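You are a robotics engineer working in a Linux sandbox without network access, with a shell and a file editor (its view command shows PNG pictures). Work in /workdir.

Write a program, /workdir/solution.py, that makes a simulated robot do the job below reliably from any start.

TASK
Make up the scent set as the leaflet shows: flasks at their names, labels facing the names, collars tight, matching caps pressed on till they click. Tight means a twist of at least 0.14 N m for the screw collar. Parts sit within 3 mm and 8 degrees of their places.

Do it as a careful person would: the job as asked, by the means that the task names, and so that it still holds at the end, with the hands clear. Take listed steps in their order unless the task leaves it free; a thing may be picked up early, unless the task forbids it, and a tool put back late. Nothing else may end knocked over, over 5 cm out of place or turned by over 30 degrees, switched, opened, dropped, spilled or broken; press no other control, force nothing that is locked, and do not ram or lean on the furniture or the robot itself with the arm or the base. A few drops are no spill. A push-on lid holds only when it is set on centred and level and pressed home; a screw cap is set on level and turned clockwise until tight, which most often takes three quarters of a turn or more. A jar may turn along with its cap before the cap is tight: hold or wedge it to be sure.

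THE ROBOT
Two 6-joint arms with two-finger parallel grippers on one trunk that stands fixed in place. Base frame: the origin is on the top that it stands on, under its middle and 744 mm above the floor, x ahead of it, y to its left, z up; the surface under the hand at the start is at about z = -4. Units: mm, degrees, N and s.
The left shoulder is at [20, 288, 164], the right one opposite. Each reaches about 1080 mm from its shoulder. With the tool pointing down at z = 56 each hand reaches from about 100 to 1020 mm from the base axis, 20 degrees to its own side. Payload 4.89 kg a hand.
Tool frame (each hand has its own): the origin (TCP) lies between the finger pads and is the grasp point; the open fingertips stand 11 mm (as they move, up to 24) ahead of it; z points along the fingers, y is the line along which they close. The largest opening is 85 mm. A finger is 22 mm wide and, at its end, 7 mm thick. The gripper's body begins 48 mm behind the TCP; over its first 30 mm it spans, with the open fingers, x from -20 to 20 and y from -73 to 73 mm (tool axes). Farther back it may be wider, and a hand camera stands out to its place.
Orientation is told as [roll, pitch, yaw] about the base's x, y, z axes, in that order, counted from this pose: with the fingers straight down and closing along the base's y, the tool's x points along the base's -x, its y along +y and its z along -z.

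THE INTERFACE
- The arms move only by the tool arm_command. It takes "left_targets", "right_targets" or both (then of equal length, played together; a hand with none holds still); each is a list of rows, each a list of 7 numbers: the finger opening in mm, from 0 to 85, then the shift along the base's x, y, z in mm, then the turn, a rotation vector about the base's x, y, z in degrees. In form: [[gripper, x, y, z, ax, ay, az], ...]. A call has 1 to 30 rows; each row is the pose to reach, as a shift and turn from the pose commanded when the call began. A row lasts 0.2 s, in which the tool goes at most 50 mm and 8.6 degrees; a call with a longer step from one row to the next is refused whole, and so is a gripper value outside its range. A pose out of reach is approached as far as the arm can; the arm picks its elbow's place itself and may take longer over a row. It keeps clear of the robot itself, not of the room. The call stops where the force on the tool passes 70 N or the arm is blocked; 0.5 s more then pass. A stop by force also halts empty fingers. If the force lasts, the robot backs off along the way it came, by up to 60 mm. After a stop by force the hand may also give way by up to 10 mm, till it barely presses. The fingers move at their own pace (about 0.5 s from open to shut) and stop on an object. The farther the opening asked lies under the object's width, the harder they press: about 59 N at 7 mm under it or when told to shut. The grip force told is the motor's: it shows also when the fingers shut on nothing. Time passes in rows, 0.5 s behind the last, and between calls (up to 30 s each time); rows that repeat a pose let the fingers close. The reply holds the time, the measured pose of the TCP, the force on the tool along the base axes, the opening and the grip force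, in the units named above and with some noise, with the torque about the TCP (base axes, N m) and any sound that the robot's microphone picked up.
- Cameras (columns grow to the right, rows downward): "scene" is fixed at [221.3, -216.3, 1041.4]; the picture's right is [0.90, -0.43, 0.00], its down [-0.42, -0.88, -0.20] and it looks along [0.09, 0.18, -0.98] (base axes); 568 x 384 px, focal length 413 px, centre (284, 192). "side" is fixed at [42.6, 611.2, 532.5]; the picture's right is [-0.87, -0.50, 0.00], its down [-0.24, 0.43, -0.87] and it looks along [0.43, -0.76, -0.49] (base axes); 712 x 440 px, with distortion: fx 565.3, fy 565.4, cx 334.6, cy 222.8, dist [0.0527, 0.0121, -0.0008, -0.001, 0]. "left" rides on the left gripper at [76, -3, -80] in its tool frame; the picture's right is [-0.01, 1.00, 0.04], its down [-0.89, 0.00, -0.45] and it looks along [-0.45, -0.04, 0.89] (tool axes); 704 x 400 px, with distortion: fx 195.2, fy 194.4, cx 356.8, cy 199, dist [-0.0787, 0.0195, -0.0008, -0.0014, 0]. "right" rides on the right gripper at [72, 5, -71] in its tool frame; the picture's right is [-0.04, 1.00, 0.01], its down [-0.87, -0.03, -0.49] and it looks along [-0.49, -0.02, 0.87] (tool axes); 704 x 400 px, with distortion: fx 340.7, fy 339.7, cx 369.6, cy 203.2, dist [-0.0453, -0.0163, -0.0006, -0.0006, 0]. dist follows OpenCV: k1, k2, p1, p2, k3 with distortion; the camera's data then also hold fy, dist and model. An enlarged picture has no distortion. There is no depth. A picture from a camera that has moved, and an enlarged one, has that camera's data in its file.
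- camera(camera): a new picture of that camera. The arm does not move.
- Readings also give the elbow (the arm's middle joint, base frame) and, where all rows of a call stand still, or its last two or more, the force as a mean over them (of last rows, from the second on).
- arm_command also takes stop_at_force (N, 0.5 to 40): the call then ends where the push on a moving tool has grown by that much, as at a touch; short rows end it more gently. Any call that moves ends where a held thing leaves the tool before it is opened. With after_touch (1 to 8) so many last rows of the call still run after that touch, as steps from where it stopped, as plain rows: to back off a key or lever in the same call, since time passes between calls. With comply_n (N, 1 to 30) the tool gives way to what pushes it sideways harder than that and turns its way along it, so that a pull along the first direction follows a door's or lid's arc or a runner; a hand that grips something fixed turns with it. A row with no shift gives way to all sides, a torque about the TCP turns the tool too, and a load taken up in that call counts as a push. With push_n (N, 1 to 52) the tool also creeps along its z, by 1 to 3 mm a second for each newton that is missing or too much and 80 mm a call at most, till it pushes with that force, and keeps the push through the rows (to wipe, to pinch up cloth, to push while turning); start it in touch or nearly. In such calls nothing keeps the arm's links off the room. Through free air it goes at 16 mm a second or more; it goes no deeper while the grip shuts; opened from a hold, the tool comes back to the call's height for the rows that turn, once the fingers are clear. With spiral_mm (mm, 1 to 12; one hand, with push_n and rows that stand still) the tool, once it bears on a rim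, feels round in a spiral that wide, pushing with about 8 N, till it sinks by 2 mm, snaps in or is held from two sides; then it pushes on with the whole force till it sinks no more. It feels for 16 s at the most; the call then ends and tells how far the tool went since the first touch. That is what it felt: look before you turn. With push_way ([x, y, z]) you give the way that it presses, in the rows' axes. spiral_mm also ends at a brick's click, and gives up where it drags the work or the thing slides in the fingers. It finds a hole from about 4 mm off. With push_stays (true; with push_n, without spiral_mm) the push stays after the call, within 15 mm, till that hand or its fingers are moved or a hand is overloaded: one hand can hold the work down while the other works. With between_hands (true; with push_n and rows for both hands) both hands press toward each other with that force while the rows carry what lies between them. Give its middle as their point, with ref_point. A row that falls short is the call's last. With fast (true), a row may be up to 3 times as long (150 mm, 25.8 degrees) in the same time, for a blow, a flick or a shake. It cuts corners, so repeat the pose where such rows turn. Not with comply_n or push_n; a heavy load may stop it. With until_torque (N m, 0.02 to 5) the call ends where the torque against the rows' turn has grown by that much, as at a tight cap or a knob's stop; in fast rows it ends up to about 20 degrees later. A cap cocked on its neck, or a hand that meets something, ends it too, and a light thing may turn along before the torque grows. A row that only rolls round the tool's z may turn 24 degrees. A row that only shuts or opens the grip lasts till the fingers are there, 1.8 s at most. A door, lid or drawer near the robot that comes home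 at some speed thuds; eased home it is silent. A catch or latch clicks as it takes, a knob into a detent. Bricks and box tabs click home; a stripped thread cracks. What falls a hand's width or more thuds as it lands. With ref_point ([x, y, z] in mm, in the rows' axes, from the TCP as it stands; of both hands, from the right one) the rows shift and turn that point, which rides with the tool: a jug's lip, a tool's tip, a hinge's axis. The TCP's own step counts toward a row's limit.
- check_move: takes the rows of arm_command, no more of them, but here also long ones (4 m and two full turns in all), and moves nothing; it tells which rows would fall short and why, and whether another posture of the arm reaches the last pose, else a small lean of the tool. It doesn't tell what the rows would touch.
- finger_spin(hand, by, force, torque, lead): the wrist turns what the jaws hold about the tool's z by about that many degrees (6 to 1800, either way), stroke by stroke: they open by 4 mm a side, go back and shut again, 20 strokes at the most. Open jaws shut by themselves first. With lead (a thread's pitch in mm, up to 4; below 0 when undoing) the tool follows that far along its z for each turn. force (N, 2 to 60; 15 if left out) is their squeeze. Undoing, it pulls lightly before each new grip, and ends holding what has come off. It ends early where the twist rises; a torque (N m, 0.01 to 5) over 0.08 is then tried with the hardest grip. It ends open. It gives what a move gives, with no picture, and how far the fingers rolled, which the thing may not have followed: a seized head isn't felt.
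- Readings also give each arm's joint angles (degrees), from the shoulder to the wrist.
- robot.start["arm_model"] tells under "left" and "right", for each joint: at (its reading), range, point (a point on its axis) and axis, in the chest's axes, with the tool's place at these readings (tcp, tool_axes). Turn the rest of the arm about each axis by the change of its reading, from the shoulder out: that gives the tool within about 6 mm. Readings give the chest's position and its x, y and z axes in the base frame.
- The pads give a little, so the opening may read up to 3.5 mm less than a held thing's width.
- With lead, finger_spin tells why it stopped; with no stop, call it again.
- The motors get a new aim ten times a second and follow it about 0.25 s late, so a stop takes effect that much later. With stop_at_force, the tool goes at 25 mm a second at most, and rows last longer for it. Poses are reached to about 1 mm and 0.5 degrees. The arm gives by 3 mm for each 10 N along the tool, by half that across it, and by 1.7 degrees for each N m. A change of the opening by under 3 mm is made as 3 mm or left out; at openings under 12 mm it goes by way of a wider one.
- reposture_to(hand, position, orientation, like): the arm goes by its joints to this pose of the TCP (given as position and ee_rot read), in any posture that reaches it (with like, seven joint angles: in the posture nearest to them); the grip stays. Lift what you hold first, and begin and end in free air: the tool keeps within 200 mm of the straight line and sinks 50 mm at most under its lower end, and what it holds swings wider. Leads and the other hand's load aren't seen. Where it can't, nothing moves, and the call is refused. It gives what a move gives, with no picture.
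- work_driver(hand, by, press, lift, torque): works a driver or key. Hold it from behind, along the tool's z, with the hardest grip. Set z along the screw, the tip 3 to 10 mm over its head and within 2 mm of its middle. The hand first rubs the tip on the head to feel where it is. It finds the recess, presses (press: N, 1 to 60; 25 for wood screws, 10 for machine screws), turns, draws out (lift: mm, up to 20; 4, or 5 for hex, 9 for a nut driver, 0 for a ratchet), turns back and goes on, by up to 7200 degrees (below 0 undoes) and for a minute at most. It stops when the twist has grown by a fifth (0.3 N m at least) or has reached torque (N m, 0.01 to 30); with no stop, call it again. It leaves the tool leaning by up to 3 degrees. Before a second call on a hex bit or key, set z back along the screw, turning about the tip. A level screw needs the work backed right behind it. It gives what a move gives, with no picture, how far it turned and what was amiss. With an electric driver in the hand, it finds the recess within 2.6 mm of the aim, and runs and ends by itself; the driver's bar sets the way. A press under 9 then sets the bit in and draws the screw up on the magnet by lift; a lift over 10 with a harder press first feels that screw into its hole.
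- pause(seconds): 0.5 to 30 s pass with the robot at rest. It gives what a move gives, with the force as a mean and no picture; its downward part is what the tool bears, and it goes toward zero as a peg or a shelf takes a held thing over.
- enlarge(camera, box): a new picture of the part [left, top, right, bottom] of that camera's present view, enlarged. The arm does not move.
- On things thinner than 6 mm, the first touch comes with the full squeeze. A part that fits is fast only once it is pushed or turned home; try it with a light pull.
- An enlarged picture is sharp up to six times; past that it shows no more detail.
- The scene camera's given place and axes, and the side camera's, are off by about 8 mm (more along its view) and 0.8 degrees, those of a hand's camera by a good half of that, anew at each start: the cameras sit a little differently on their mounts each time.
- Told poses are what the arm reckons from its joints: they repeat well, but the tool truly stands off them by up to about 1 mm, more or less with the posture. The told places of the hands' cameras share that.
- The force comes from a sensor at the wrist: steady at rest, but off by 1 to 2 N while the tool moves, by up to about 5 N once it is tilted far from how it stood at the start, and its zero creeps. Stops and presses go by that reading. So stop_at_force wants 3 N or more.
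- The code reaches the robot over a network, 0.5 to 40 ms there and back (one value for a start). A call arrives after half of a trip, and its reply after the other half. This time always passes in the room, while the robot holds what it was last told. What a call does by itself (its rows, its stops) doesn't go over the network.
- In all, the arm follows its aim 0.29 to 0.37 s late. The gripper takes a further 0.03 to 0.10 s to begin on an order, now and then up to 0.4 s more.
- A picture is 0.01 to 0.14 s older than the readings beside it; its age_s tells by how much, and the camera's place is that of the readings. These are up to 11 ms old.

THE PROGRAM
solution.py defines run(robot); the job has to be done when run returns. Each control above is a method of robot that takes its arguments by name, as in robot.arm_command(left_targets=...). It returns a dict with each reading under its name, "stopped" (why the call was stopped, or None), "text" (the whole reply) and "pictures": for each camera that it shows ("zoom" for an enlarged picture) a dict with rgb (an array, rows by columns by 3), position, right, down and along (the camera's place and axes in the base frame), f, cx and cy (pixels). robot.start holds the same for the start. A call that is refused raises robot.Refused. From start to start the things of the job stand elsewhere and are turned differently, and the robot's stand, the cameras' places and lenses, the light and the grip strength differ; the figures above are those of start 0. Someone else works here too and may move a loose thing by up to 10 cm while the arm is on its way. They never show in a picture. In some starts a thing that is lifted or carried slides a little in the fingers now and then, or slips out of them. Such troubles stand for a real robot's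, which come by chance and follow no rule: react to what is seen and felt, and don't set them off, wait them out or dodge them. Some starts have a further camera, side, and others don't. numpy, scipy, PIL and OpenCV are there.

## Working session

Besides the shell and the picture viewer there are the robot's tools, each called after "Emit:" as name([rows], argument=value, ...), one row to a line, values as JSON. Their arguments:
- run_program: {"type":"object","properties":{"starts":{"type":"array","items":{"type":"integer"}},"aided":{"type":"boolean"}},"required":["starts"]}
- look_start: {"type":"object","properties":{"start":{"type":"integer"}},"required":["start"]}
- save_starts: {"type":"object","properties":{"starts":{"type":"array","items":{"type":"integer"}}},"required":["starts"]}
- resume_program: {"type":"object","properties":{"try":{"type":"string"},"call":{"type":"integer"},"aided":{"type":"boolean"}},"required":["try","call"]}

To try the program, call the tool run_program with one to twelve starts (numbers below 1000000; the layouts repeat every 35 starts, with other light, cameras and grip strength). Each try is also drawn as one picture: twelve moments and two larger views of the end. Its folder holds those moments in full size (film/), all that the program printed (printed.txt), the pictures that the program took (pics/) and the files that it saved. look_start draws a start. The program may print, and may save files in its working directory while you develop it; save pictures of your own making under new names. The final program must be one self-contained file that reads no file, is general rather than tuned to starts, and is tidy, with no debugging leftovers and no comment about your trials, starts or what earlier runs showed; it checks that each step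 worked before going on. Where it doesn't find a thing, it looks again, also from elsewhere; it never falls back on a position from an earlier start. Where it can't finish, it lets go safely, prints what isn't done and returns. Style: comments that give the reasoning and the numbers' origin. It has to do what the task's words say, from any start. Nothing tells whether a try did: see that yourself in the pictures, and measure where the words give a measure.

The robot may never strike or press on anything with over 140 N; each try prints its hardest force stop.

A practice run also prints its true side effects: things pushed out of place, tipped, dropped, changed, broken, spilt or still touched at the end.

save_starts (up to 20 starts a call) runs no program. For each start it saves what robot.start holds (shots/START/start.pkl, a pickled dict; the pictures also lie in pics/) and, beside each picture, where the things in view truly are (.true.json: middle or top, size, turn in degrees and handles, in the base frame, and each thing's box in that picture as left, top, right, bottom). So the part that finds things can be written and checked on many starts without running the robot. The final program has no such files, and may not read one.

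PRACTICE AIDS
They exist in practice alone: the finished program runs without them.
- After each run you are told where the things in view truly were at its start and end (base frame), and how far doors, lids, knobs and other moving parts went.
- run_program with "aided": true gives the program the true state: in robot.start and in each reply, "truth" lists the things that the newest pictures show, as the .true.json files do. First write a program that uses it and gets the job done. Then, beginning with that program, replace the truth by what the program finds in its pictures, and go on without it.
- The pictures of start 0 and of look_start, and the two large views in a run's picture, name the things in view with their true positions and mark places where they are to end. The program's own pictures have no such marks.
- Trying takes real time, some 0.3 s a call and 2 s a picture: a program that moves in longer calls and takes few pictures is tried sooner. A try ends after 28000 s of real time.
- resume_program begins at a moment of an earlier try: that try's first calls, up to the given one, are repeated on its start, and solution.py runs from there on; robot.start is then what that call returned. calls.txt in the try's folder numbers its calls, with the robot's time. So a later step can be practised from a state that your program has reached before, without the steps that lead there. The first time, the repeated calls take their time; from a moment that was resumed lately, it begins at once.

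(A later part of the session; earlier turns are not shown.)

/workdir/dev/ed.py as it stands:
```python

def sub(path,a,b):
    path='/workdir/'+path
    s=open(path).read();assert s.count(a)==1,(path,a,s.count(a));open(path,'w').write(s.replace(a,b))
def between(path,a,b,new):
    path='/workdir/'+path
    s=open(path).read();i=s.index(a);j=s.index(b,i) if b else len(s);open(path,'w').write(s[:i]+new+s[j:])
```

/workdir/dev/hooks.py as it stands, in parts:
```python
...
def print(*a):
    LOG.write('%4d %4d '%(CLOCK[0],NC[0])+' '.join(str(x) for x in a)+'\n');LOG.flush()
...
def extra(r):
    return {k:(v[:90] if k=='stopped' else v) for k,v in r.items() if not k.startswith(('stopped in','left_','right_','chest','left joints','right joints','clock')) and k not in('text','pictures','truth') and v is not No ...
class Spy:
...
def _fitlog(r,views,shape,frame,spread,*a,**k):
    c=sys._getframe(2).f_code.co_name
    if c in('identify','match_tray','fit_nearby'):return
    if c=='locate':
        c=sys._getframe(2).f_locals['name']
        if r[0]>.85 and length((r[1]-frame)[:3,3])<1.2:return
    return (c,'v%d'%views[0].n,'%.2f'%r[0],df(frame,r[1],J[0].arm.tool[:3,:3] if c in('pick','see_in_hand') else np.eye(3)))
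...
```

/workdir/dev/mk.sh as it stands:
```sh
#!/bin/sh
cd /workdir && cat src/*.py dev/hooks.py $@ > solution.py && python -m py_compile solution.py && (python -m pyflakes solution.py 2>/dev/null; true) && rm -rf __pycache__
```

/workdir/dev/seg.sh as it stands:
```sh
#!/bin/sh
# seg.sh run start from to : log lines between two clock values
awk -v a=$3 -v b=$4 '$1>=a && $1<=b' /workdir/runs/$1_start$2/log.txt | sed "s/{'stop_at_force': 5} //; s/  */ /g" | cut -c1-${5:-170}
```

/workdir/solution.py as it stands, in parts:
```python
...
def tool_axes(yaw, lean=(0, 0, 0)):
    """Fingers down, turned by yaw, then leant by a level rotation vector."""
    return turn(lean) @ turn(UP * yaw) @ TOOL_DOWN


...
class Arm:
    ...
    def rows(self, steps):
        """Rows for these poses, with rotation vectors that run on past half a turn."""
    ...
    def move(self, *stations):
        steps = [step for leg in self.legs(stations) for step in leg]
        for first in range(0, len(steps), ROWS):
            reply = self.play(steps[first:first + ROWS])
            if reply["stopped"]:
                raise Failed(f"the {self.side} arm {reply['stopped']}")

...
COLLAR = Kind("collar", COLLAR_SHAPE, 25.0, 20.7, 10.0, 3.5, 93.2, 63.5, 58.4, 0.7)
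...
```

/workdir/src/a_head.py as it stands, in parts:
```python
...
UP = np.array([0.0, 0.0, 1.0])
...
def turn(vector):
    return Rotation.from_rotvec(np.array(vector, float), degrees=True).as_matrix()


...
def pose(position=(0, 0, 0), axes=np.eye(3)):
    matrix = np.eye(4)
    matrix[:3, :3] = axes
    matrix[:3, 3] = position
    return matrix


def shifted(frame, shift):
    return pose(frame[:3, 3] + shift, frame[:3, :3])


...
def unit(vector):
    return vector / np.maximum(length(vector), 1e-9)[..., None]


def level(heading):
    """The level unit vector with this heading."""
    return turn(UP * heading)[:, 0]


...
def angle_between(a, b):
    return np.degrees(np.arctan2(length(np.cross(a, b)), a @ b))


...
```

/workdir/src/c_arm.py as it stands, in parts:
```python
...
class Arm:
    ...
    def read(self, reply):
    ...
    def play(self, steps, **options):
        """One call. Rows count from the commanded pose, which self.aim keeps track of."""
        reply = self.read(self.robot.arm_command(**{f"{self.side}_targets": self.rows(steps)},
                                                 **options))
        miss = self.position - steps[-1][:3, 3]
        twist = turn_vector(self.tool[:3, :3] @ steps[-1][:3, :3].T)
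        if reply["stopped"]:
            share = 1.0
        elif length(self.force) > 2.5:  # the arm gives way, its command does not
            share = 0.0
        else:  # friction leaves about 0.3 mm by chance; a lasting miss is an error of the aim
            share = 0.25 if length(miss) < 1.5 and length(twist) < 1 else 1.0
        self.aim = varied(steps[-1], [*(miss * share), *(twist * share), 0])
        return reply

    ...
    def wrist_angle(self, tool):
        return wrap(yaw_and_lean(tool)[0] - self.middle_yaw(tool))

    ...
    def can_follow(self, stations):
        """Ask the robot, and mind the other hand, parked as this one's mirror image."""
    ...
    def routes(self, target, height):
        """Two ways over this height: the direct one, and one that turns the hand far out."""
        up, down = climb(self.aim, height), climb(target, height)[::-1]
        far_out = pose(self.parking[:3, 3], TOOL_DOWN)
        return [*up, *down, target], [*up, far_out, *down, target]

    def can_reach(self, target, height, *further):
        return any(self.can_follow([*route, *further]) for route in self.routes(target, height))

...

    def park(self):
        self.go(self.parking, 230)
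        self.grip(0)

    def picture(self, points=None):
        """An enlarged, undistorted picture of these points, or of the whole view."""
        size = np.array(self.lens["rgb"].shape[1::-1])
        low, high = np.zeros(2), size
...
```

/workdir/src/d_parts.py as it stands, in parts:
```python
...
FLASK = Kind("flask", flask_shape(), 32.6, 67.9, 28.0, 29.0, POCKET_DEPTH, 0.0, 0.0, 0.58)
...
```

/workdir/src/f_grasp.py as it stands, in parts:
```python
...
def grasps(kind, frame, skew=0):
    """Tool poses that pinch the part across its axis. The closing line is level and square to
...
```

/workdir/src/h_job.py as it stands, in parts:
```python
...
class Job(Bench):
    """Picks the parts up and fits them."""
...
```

```bash
cd /workdir && dev/seg.sh 021 16 180 215 230; echo; dev/seg.sh 021 31 50 530 200 | grep -E "plan|identify|flask:|=====|Stop"; tail -4 runs/021_start31/calls.txt | cut -c1-400; sed -n 212,222p runs/021_start16/calls.txt | cut -c1-300
```

```text
 182 179 > {} [281.1, 67.2, 117.7] F [0.0, 0.0, -0.1] w 32.4 {'head pan, tilt': [13.3, 61.1]}
 182 180 see_in_hand v45 0.92 d[-0.6 -0.1 -0.9] r[ 0.1 -1.1 -0.0]
 183 181 > {} [281.8, 66.5, 93.0] F [0.2, 0.0, 0.0] w 32.4 {'head pan, tilt': [13.3, 61.1]}
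 187 182 > [282.0, 66.0, 71.2] F [1.5, 0.5, 1.3] w 32.4 {'stopped': 'touch', 'head pan, tilt': [13.3, 61.1]}
 187 182 feel flask try 0 gap 1.5 
 188 183 > {} [282.0, 66.0, 71.2] F [0.6, 0.1, 1.1] w 43.2 {'head pan, tilt': [13.3, 61.1]}
 189 184 > {} [282.4, 66.8, 176.1] F [0.1, -0.1, 0.5] w 43.6 {'head pan, tilt': [13.3, 61.1]}
 190 187 > {} [231.9, 58.1, 206.6] F [-0.3, -0.3, 0.6] w 85.2 {'head pan, tilt': [13.3, 61.1]}
 190 188 see_fitted v46 0.97 d[ 0.1 -0.3 0.0] r[ 0.0 0.0 -0.9]
 190 188 inspect [ 0.1 -0.3 0.0]
 190 188 finish ===== flask 2 True real 229
 194 193 > {} [220.1, 363.2, 207.0] F [1.7, -1.6, 1.6] w 85.2 {'head pan, tilt': [13.3, 61.1]}
 198 198 > {} [263.5, 398.9, 177.7] F [0.4, -0.2, 0.6] w 85.2 {'head pan, tilt': [13.3, 61.1]}
 198 200 judge v47 0.81 d[-0.4 -0.4 -1.3] r[ 0.5 0.2 -3.8]
 198 200 judge v47 0.82 d[-0.1 -0.2 -2.1] r[ 0.5 0.2 -13.6]
 198 200 judge v47 0.25 d[ 0.2 -0.6 -0.3] r[-0.1 6.7 0.5]
 198 200 judge v47 0.34 d[ 2.0 -0.4 1.6] r[ 3.4 0.7 -1.4]
 198 200 judge v47 0.31 d[2.0 3.1 1.8] r[-7.4 4.3 -0.1]
 198 200 judge v47 0.27 d[ 0.4 -1.2 -2.9] r[-3.8 8.7 1.4]
 198 200 judge v47 0.30 d[-3.4 1.5 2.4] r[0.5 0.4 1.4]
 198 200 judge v47 0.29 d[ 0.3 -1.1 2.9] r[ 1.2 -6.1 0.6]
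 198 200 judge v47 0.29 d[-5.4 2.0 -2.5] r[ 3.5 -1.4 -2.3]
 198 200 judge v47 0.25 d[ 0.2 1.3 -3.5] r[-0.5 -7.7 -1.9]
 198 200 judge v47 0.83 d[ 0.1 -3.8 7.0]
 198 200 judge v47 0.81 d[-0.1 3.9 -7.0]
 198 200 judge v47 0.81 d[3.9 0.1 7.0]
 198 200 judge v47 0.82 d[-3.9 -0.1 -7.0]
 198 200 identify flask amber [47, 49] [215.0 393.3 45.3] 0.78 [214.6 391.8 11.4] h50.2 t0.6
 198 211 plan [219.8 397.7 63.3] y50 l44 cost 1.3 span 32 -> [363.4 185.4 63.0] y-70 l44 False
 208 213 > {} [240.0, 422.7, 146.3] F [1.7, 3.2, -1.4] w 46.4 {'head pan, tilt': [13.3, 61.1]}
 211 215 > [223.2, 401.8, 118.0] F [1.9, 3.3, -1.3] w 46.4 {'left hand out of reach, approached as far as the arm can': "row 11 (row 11: the arm would meet the robot's body; short by 3.0 mm and 0.0 degrees)", 'head pan, tilt': [13
 211 215 amber flask: the hand met something on its way down to the flask
 211 216 > {} [223.2, 401.8, 118.0] F [1.9, 2.8, -1.7] w 46.4 {'left hand out of reach, approached as far as the arm can': "row 1 (row 1: the arm would meet the robot's body; short by 25.0 mm and 0.0 degrees)", 'head pan, tilt': [
 212 218 > {} [223.2, 401.8, 118.0] F [1.9, 3.2, -1.5] w 46.4 {'left hand out of reach, approached as far as the arm can': "row 1 (row 1: the arm would meet the robot's body; short by 25.0 mm and 0.0 degrees)", 'head pan, tilt': [
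 214 219 > {} [223.2, 401.8, 118.0] F [2.0, 3.2, -1.5] w 0.0 {'head pan, tilt': [13.3, 61.1]}
 214 259 amber flask: the tray was not found
 215 260 > {} [223.2, 401.8, 118.0] F [2.0, 3.2, -1.6] w 10.8 {'head pan, tilt': [13.3, 61.1]}

 87 111 identify flask rose [21, 23] [269.2 479.5 38.7] 0.76 [268.3 471.0 10.3] h-172.4 t90.3
 87 125 plan [268.0 508.8 26.5] y-87 l34 cost 0.0 span 41 -> [395.8 152.8 37.1] y93 l34 False
 133 149 identify flask rose [27, 29] [402.0 162.7 23.7] 0.79 [399.7 190.2 19.4] h5.7 t88.7
 133 152 plan [405.2 138.4 29.8] y-85 l44 cost 0.0 span 32 -> [399.8 154.0 56.4] y94 l45 False
 176 175 identify flask rose [33, 35] [400.3 163.0 33.2] 0.82 [399.4 167.7 4.3] h5.6 t0.4
 176 177 plan [399.4 167.9 55.4] y-84 l0 cost 0.0 span 32 -> [285.7 212.2 111.5] y5 l0 True
 201 194 finish ===== flask 0 True real 229
 207 204 identify flask violet [41, 43] [ 280.1 -172.2 11.0] 0.26 [ 274.0 -124.2 17.1] h4.6 t90.9
 226 287 identify flask violet [45, 47] [164.8 368.0 38.7] 0.67 [156.4 379.3 -5.9] h21.7 t0.9
 226 311 violet flask: the left hand can't get at the flask
 251 326 identify flask lime [49, 51] [336.2 311.5 38.7] 0.79 [334.7 311.6 4.4] h40.1 t0.4
 251 328 plan [334.6 311.4 55.5] y40 l0 cost 0.0 span 32 -> [297.2 81.9 111.5] y5 l0 True
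 276 345 finish ===== flask 2 True real 348
 293 358 identify flask amber [57, 59] [217.1 409.8 38.7] 0.83 [213.9 407.6 4.3] h22.0 t0.4
 293 373 plan [219.5 409.7 57.8] y22 l30 cost 0.8 span 32 -> [399.8 157.7 57.6] y-78 l30 False
 331 395 identify flask amber [63, 65] [398.2 163.5 31.9] 0.79 [399.4 162.9 4.3] h12.6 t0.4
 331 397 plan [399.3 163.1 55.3] y13 l0 cost 2.1 span 32 -> [302.2 16.7 111.5] y5 l0 True
 358 414 finish ===== flask 3 True real 455
 382 584 identify flask violet [78, 80] [ 280.9 -151.1 38.7] 0.22 [ 279.1 -179.8 -3.7] h-140.0 t22.3
 394 594 identify flask violet [82, 84] [ 281.2 -171.9 11.0] 0.20 [ 316.7 -161.0 24.3] h-84.9 t102.7
 407 604 identify flask violet [86, 88] [265.9 140.6 38.7] 0.20 [263.1 133.1 -6.1] h-97.2 t19.8
 431 642 identify flask violet [97, 99] [ 279.6 -172.1 11.0] 0.25 [ 275.7 -161.7 8.1] h20.4 t83.1
 451 705 identify flask violet [101, 103] [166.3 360.9 38.7] 0.66 [156.3 379.6 -6.1] h21.6 t1.0
 463 716 identify flask violet [101, 103, 105] [166.3 360.9 38.7] 0.63 [156.8 379.1 -6.3] h21.1 t0.3
 463 752 violet flask: the left hand can't get at the flask
 513 839 identify flask violet [114, 116] [157.0 379.1 21.3] 0.78 [156.4 379.0 -6.0] h20.1 t0.5
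 519 850 identify flask violet [114, 116, 118] [157.0 379.1 21.3] 0.77 [156.3 379.0 -6.0] h20.5 t0.6
 519 924 violet flask: the right hand can't get at the flask
 530 928 Stopped: row 1 steps farther than a row can; nothing moved
925 528.8 s arm_command
926 528.9 s check_move
927 530.1 s arm_command
928 530.2 s camera
212 202.7 s check_move
213 208.1 s arm_command
214 208.1 s enlarge
215 211.0 s arm_command
216 211.8 s arm_command
217 211.8 s check_move
218 212.7 s arm_command
219 214.0 s arm_command
220 214.0 s check_move
221 214.0 s check_move
222 214.0 s check_move
```

View /workdir/runs/021_start16/film.png

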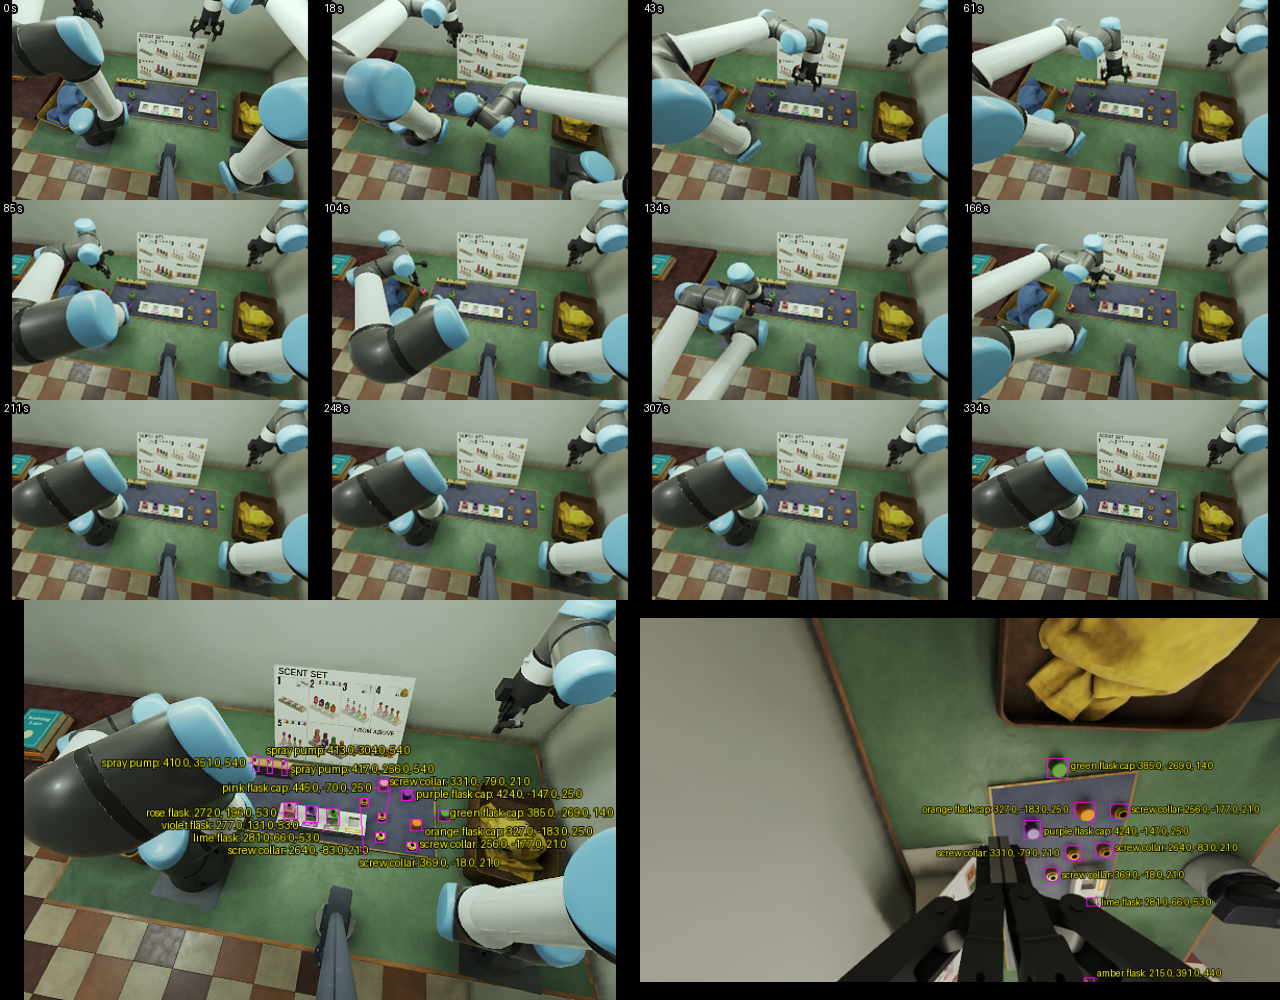

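```bash
cd /workdir && cat > /tmp/edit5.py <<'E'
exec(open('/workdir/dev/ed.py').read())
sub('src/c_arm.py','''        miss = self.position - steps[-1][:3, 3]
''','''        if "out of reach" in reply["text"]:
            reply["stopped"] = reply["stopped"] or "fell short of its aim"
        miss = self.position - steps[-1][:3, 3]
''')
sub('src/c_arm.py','''    def park(self):
''','''    def park(self):
        outward = unit((self.position - self.foot) * [1, 1, 0])
        for way in (-self.aim[:3, 2], outward):  # ways out for a hand that its shoulder hems in
            if self.can_reach(self.parking, 230):
                break
            self.play([shifted(self.aim, way * step) for step in (20, 40, 60)])
''')
sub('dev/hooks.py',"if c in('identify','match_tray','fit_nearby'):return","if c in('identify','judge','match_tray','fit_nearby'):return")
sub('dev/hooks.py',"('stopped in','left_',","('stopped in','head pan','left_',")
E
python /tmp/edit5.py; grep -m1 "out of reach" runs/021_start16/log.txt | cut -c1-400; grep -c "out of reach" runs/021_*/log.txt; dev/seg.sh 021 31 519 531 300
cat > dev/x.py <<'E'
def _run(robot):
    j=Job(robot);a=j.left;j.arm=a;a.park();a.opening=85
    for name,kind,P in (('flask',FLASK,[156.5,379.2,-6.1]),):
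      for h in range(-83,50,15):
        f=pose(P,turn(UP*h)*.986);out=[]
        for t in grasps(kind,f):
            lean=angle_between(t[:3,2],-UP)
            if lean>35 and -t[:3,2]@level(h)>.5:
                r=''
                for o in (85,50):
                    a.opening=o
                    st=a.routes(t,154)[0]
                    ok=[a.can_follow(st[:k]) for k in (3,4,5)]
                    r+=' %d'%sum(ok)
                    back=shifted(t,-t[:3,2]*150)
                    r+='/%d'%a.can_follow([a.aim,a.aim,back,t])
                out.append('l%.0f w%.0f:%s'%(lean,a.wrist_angle(t),r))
        print(h,out)
def verdict(r):pass
E
dev/mk.sh dev/x.py
```

```text
 211  215    > {'stop_at_force': 5} [223.2, 401.8, 118.0] F [1.9, 3.3, -1.3] w 46.4 {'left hand out of reach, approached as far as the arm can': "row 11 (row 11: the arm would meet the robot's body; short by 3.0 mm and 0.0 degrees)", 'head pan, tilt': [13.3, 61.1]}
runs/021_start11/log.txt:0
runs/021_start14/log.txt:1
runs/021_start16/log.txt:3
runs/021_start2/log.txt:0
runs/021_start22/log.txt:0
runs/021_start26/log.txt:0
runs/021_start27/log.txt:0
runs/021_start28/log.txt:0
runs/021_start31/log.txt:1
runs/021_start6/log.txt:0
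runs/021_start7/log.txt:0
runs/021_start9/log.txt:0
 519 850 judge v114 0.80 d[ 0.3 0.7 -2.8] r[0.3 0.5 5.6]
 519 850 judge v114 0.80 d[-0.6 -0.1 -1.7] r[ 0.3 0.6 -4.3]
 519 850 judge v114 0.39 d[-0.6 -1.2 1.4] r[ 1.6 -2.4 -1.7]
 519 850 judge v114 0.39 d[-4.2 0.9 1.1] r[ 2.6 -2.3 5.4]
 519 850 judge v114 0.30 d[-0.3 0.4 1.6] r[ 0.8 -0.8 -1.7]
 519 850 judge v114 0.30 d[-0.7 -3.4 0.5] r[ 1.7 -2.2 5.2]
 519 850 judge v114 0.19 d[ 5.3 4.7 11.6] r[ 2.9 8.7 -4.1]
 519 850 judge v114 0.16 d[-2.8 0.9 -0.4] r[-0.4 -0.1 -3.3]
 519 850 judge v114 0.13 d[ 1.3 -0.5 3.3] r[-4.4 0.1 0.2]
 519 850 judge v114 0.22 d[-2.6 -1.5 -6.1] r[-0.8 -2.2 2.4]
 519 850 judge v114 0.80 d[ 3.4 -2.0 6.9]
 519 850 judge v114 0.80 d[-3.4 2.0 -6.9]
 519 850 judge v114 0.80 d[3.4 2.0 6.9]
 519 850 judge v114 0.80 d[-3.4 -2.0 -6.9]
 519 850 judge v114 0.81 d[ 3.9 -0.0 6.9]
 519 850 judge v114 0.80 d[-3.9 0.0 -6.9]
 519 850 identify flask violet [114, 116, 118] [157.0 379.1 21.3] 0.77 [156.3 379.0 -6.0] h20.5 t0.6
 519 924 violet flask: the right hand can't get at the flask
 530 927 > {} [196.1, 381.3, 219.4] F [0.6, 0.5, -0.3] w 85.2 {'right hand out of reach, approached as far as the arm can': 'row 3 (row 3: the arm would meet the other arm; short by 10.0 mm and 0.0 degrees)'}
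 530 928 Stopped: row 1 steps farther than a row can; nothing moved
 530 928 Not done: the violet flask
 530 928 Not done: the rose pump
 530 928 Not done: the violet pump
 530 928 Not done: the lime pump
 530 928 Not done: the amber pump
 530 928 Not done: the rose collar
 530 928 Not done: the violet collar
 530 928 Not done: the lime collar
 530 928 Not done: the amber collar
 530 928 Not done: the rose cap
 530 928 Not done: the violet cap
 530 928 Not done: the lime cap
 530 928 Not done: the amber cap
 530 928 VERDICT [('spray pump', 0, [145.0, 63.0, -16.0], 0), ('screw collar', 0, [148.0, -134.0, -67.0], 0), ('pink flask cap', 0, [157.0, -376.0, -82.0], 0), ('violet flask', 1, [-133.0, 232.0, -20.0], 0), ('spray pump', 1, [140.0, 128.0, -16.0], 0), ('screw collar', 1, [143.0, -69.0, -67.0], 0), 
```

Emit:
resume_program(try="021_start31", call=6, aided=true)

```text
start 31: the program ran to its end; ended at 19 s after 210 calls; force stops 0; side effects: none; picture: runs/022_start31/film.png
truly, at the start (base frame, mm): rose flask middle [264.0, 503.0, 10.0], turned -173.0 degrees; spray pump middle [419.0, 419.0, 49.0], turned 47.0 degrees; violet flask middle [157.0, 379.0, 27.0], turned -69.0 degrees; spray pump middle [423.0, 371.0, 49.0], turned -85.0 degrees; lime flask middle [334.0, 310.0, 38.0], turned -50.0 degrees; spray pump middle [427.0, 323.0, 49.0], turned 129.0 degrees; amber flask middle [214.0, 407.0, 38.0], turned 22.0 degrees; spray pump middle [430.0, 275.0, 49.0], turned -85.0 degrees; screw collar middle [280.0, -71.0, 15.0], turned -85.0 degrees; pink flask cap middle [442.0, -164.0, 19.0], turned 106.0 degrees; screw collar middle [433.0, 78.0, 15.0], turned 85.0 degrees; purple flask cap middle [278.0, -168.0, 19.0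], turned 103.0 degrees; screw collar middle [347.0, -65.0, 15.0], turned -85.0 degrees; green flask cap middle [424.0, -105.0, 19.0], turned -174.0 degrees; screw collar middle [352.0, -128.0, 15.0], turned -85.0 degrees; orange flask cap middle [391.0, 54.0, 19.0], turned -121.0 degrees
truly, at the end (base frame, mm): rose flask middle [264.0, 503.0, 10.0], turned -173.0 degrees; spray pump middle [419.0, 419.0, 49.0], turned 47.0 degrees; violet flask middle [157.0, 379.0, 27.0], turned -69.0 degrees; spray pump middle [423.0, 371.0, 49.0], turned -85.0 degrees; lime flask middle [334.0, 310.0, 38.0], turned -50.0 degrees; spray pump middle [427.0, 323.0, 49.0], turned 129.0 degrees; amber flask middle [214.0, 407.0, 38.0], turned 22.0 degrees; spray pump middle [430.0, 275.0, 49.0], turned -85.0 degrees; screw collar middle [280.0, -71.0, 15.0], turned -85.0 degrees; pink flask cap middle [442.0, -164.0, 19.0], turned 106.0 degrees; screw collar middle [433.0, 78.0, 15.0], turned 85.0 degrees; purple flask cap middle [278.0, -168.0, 19.0], turned 103.0 degrees; screw collar middle [347.0, -65.0, 15.0], turned -85.0 degrees; green flask cap middle [424.0, -105.0, 19.0], turned -174.0 degrees; screw collar middle [352.0, -128.0, 15.0], turned -85.0 degrees; orange flask cap middle [391.0, 54.0, 19.0], turned -121.0 degrees
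```

```bash
cd /workdir && cat runs/022_*/log.txt | cut -c1-250
```

```text
  12   38 -83 ['l44 w-45: 2/0 2/0', 'l57 w-31: 2/0 2/0', 'l44 w135: 2/0 2/0', 'l57 w149: 2/0 2/0']
  12   70 -68 ['l44 w-38: 2/0 2/0', 'l57 w-25: 2/1 2/1', 'l44 w142: 2/0 2/0', 'l57 w155: 2/1 2/1']
  12  100 -53 ['l44 w-31: 2/1 2/1', 'l57 w-21: 2/1 2/1', 'l44 w149: 2/1 2/1', 'l57 w159: 2/0 2/0']
  12  124 -38 ['l44 w-26: 2/1 2/1', 'l57 w-17: 2/1 2/1', 'l44 w154: 2/1 2/1', 'l57 w163: 0/0 0/0']
  12  146 -23 ['l44 w-21: 2/0 2/0', 'l57 w-14: 2/0 2/0', 'l44 w159: 2/0 2/0', 'l57 w166: 0/0 0/0']
  12  162 -8 ['l44 w-17: 2/0 2/0', 'l57 w-11: 2/0 2/0', 'l44 w163: 0/0 0/0', 'l57 w169: 0/0 0/0']
  12  178 7 ['l44 w-13: 1/0 1/0', 'l57 w-9: 2/1 2/1', 'l44 w167: 0/0 0/0', 'l57 w171: 0/0 0/0']
  12  194 22 ['l44 w-10: 1/0 1/0', 'l57 w-7: 1/0 1/0', 'l44 w170: 0/0 0/0', 'l57 w173: 0/0 0/0']
  12  210 37 ['l44 w-8: 0/0 0/0', 'l57 w-5: 1/0 1/0', 'l44 w172: 0/0 0/0', 'l57 w175: 0/0 0/0']
```

```bash
cd /workdir && cat > dev/x.py <<'E'
def _run(robot):
    j=Job(robot);a=j.left;j.arm=a;a.park();a.opening=85
    a.move(pose([380,330,170],tool_axes(0)))
    for kind,P in ((FLASK,[156.5,379.2,-6.1]),(FLASK,[160,420,-6.1]),(COLLAR,[156.5,379.2,-6.1])):
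      print(kind.name,P)
      for h in (-69,-51,-23,3,21):
        f=pose(P,turn(UP*h)*.986);out=[]
        for t in grasps(kind,f):
            lean=angle_between(t[:3,2],-UP)
            if lean>35 and -unit(t[:3,2]*[1,1,0])@level(h)>.99 and abs(a.wrist_angle(t))<165:
                r=''
                for back in (0,6,12):
                    r+=' '
                    for lift in (0,10,25):
                        g=shifted(t,-t[:3,2]*back);u=shifted(g,UP*lift)
                        r+='%d'%a.can_follow([a.aim,a.aim,shifted(u,-t[:3,2]*150),u,g])
                out.append('l%.0f w%.0f:%s'%(lean,a.wrist_angle(t),r))
                if h==-23 and lean>50 and kind is FLASK:
                    print(robot._r.check_move(left_targets=a.rows([shifted(t,-t[:3,2]*s) for s in (150,60,30,20,10,5,0)]))[:300])
        print(h,out)
def verdict(r):pass
E
dev/mk.sh dev/x.py; sed -i 's/robot._r.check_move(left_targets=a.rows(\[shifted(t,-t\[:3,2\]\*s) for s in (150,60,30,20,10,5,0)\]))\[:300\]/robot._r.check_move(left_targets=a.rows([shifted(t,-t[:3,2]*s) for s in (150,60,30,20,10,5,0)]))["text"][:300]/' solution.py; grep "out of reach" runs/021_start14/log.txt | cut -c1-300
```

```text
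1246  913    > {'stop_at_force': 5} [355.9, -315.2, 42.0] F [0.7, 0.0, 1.0] w 26.4 {'stopped': 'touch', 'right hand out of reach, approached as far as the arm can': "row 11 (row 11: the arm would meet the robot's body; short by 3.0 mm and 0.0 degrees)"}
```

Emit:
resume_program(try="021_start31", call=6, aided=true)

```text
start 31: the program ran to its end; ended at 28 s after 379 calls; force stops 0; side effects: none; picture: runs/023_start31/film.png
truly, at the start (base frame, mm): rose flask middle [264.0, 503.0, 10.0], turned -173.0 degrees; spray pump middle [419.0, 419.0, 49.0], turned 47.0 degrees; violet flask middle [157.0, 379.0, 27.0], turned -69.0 degrees; spray pump middle [423.0, 371.0, 49.0], turned -85.0 degrees; lime flask middle [334.0, 310.0, 38.0], turned -50.0 degrees; spray pump middle [427.0, 323.0, 49.0], turned 129.0 degrees; amber flask middle [214.0, 407.0, 38.0], turned 22.0 degrees; spray pump middle [430.0, 275.0, 49.0], turned -85.0 degrees; screw collar middle [280.0, -71.0, 15.0], turned -85.0 degrees; pink flask cap middle [442.0, -164.0, 19.0], turned 106.0 degrees; screw collar middle [433.0, 78.0, 15.0], turned 85.0 degrees; purple flask cap middle [278.0, -168.0, 19.0], turned 103.0 degrees; screw collar middle [347.0, -65.0, 15.0], turned -85.0 degrees; green flask cap middle [424.0, -105.0, 19.0], turned -174.0 degrees; screw collar middle [352.0, -128.0, 15.0], turned -85.0 degrees; orange flask cap middle [391.0, 54.0, 19.0], turned -121.0 degrees
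truly, at the end (base frame, mm): rose flask middle [264.0, 503.0, 10.0], turned -173.0 degrees; spray pump middle [419.0, 419.0, 49.0], turned 47.0 degrees; violet flask middle [157.0, 379.0, 27.0], turned -69.0 degrees; spray pump middle [423.0, 371.0, 49.0], turned -85.0 degrees; lime flask middle [334.0, 310.0, 38.0], turned -50.0 degrees; spray pump middle [427.0, 323.0, 49.0], turned 129.0 degrees; amber flask middle [214.0, 407.0, 38.0], turned 22.0 degrees; spray pump middle [430.0, 275.0, 49.0], turned -85.0 degrees; screw collar middle [280.0, -71.0, 15.0], turned -85.0 degrees; pink flask cap middle [442.0, -164.0, 19.0], turned 106.0 degrees; screw collar middle [433.0, 78.0, 15.0], turned 85.0 degrees; purple flask cap middle [278.0, -168.0, 19.0], turned 103.0 degrees; screw collar middle [347.0, -65.0, 15.0], turned -85.0 degrees; green flask cap middle [424.0, -105.0, 19.0], turned -174.0 degrees; screw collar middle [352.0, -128.0, 15.0], turned -85.0 degrees; orange flask cap middle [391.0, 54.0, 19.0], turned -121.0 degrees
```

```bash
cd /workdir && cat runs/023_*/log.txt | cut -c1-350
```

```text
  16    7 flask [156.5, 379.2, -6.1]
  16   43 -69 ['l44 w-38: 000 000 000', 'l57 w-26: 000 000 000', 'l44 w142: 000 000 000', 'l57 w154: 000 000 000']
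  16   70 -51 ['l44 w-31: 000 000 000', 'l57 w-21: 000 000 000', 'l44 w149: 000 000 000', 'l57 w159: 000 000 000']
  16   88 every row is in reach
  16   88 -23 ['l44 w-21: 111 111 111', 'l57 w-14: 111 111 111', 'l44 w159: 000 000 000']
  16  106 3 ['l44 w-14: 000 000 000', 'l57 w-9: 000 000 000']
  16  124 21 ['l44 w-10: 000 000 000', 'l57 w-7: 000 000 000']
  16  124 flask [160, 420, -6.1]
  16  160 -69 ['l44 w-50: 000 000 000', 'l57 w-34: 000 000 000', 'l44 w130: 000 000 000', 'l57 w146: 000 000 000']
  16  196 -51 ['l44 w-41: 000 000 000', 'l57 w-27: 000 000 000', 'l44 w139: 000 000 000', 'l57 w153: 000 000 000']
  16  214 left hand would fall short: row 7 (row 7: the arm would meet the robot's body; short by 7.0 mm and 0.0 degrees; no clear posture reaches the last pose from here; it does with the tool turned by [-8.0, 3.0, 13.0] degrees about the base axes)
  16  223 left hand would fall short: row 7 (row 7: the arm would meet the robot's body; short by 7.0 mm and 0.0 degrees; no clear posture reaches the last pose from here; it does with the tool turned by [-9.0, -8.0, 9.0] degrees about the base axes)
  16  223 -23 ['l44 w-29: 000 000 110', 'l57 w-19: 000 100 111', 'l44 w151: 000 000 110', 'l57 w161: 000 000 000']
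  16  241 3 ['l44 w-21: 111 111 111', 'l57 w-14: 111 111 111', 'l44 w159: 000 000 000']
  16  259 21 ['l44 w-16: 000 000 000', 'l57 w-11: 000 000 100', 'l44 w164: 000 000 000']
  16  259 collar [156.5, 379.2, -6.1]
  16  295 -69 ['l44 w-38: 000 000 000', 'l57 w-26: 000 000 000', 'l44 w142: 000 000 000', 'l57 w154: 000 000 000']
  16  322 -51 ['l44 w-31: 000 000 000', 'l57 w-21: 000 000 000', 'l44 w149: 000 000 000', 'l57 w159: 000 000 000']
  16  340 -23 ['l44 w-21: 111 111 111', 'l57 w-14: 111 111 111', 'l44 w159: 000 000 000']
  16  358 3 ['l44 w-14: 000 000 000', 'l57 w-9: 100 100 100']
  16  376 21 ['l44 w-10: 000 000 000', 'l57 w-7: 000 000 000']
```

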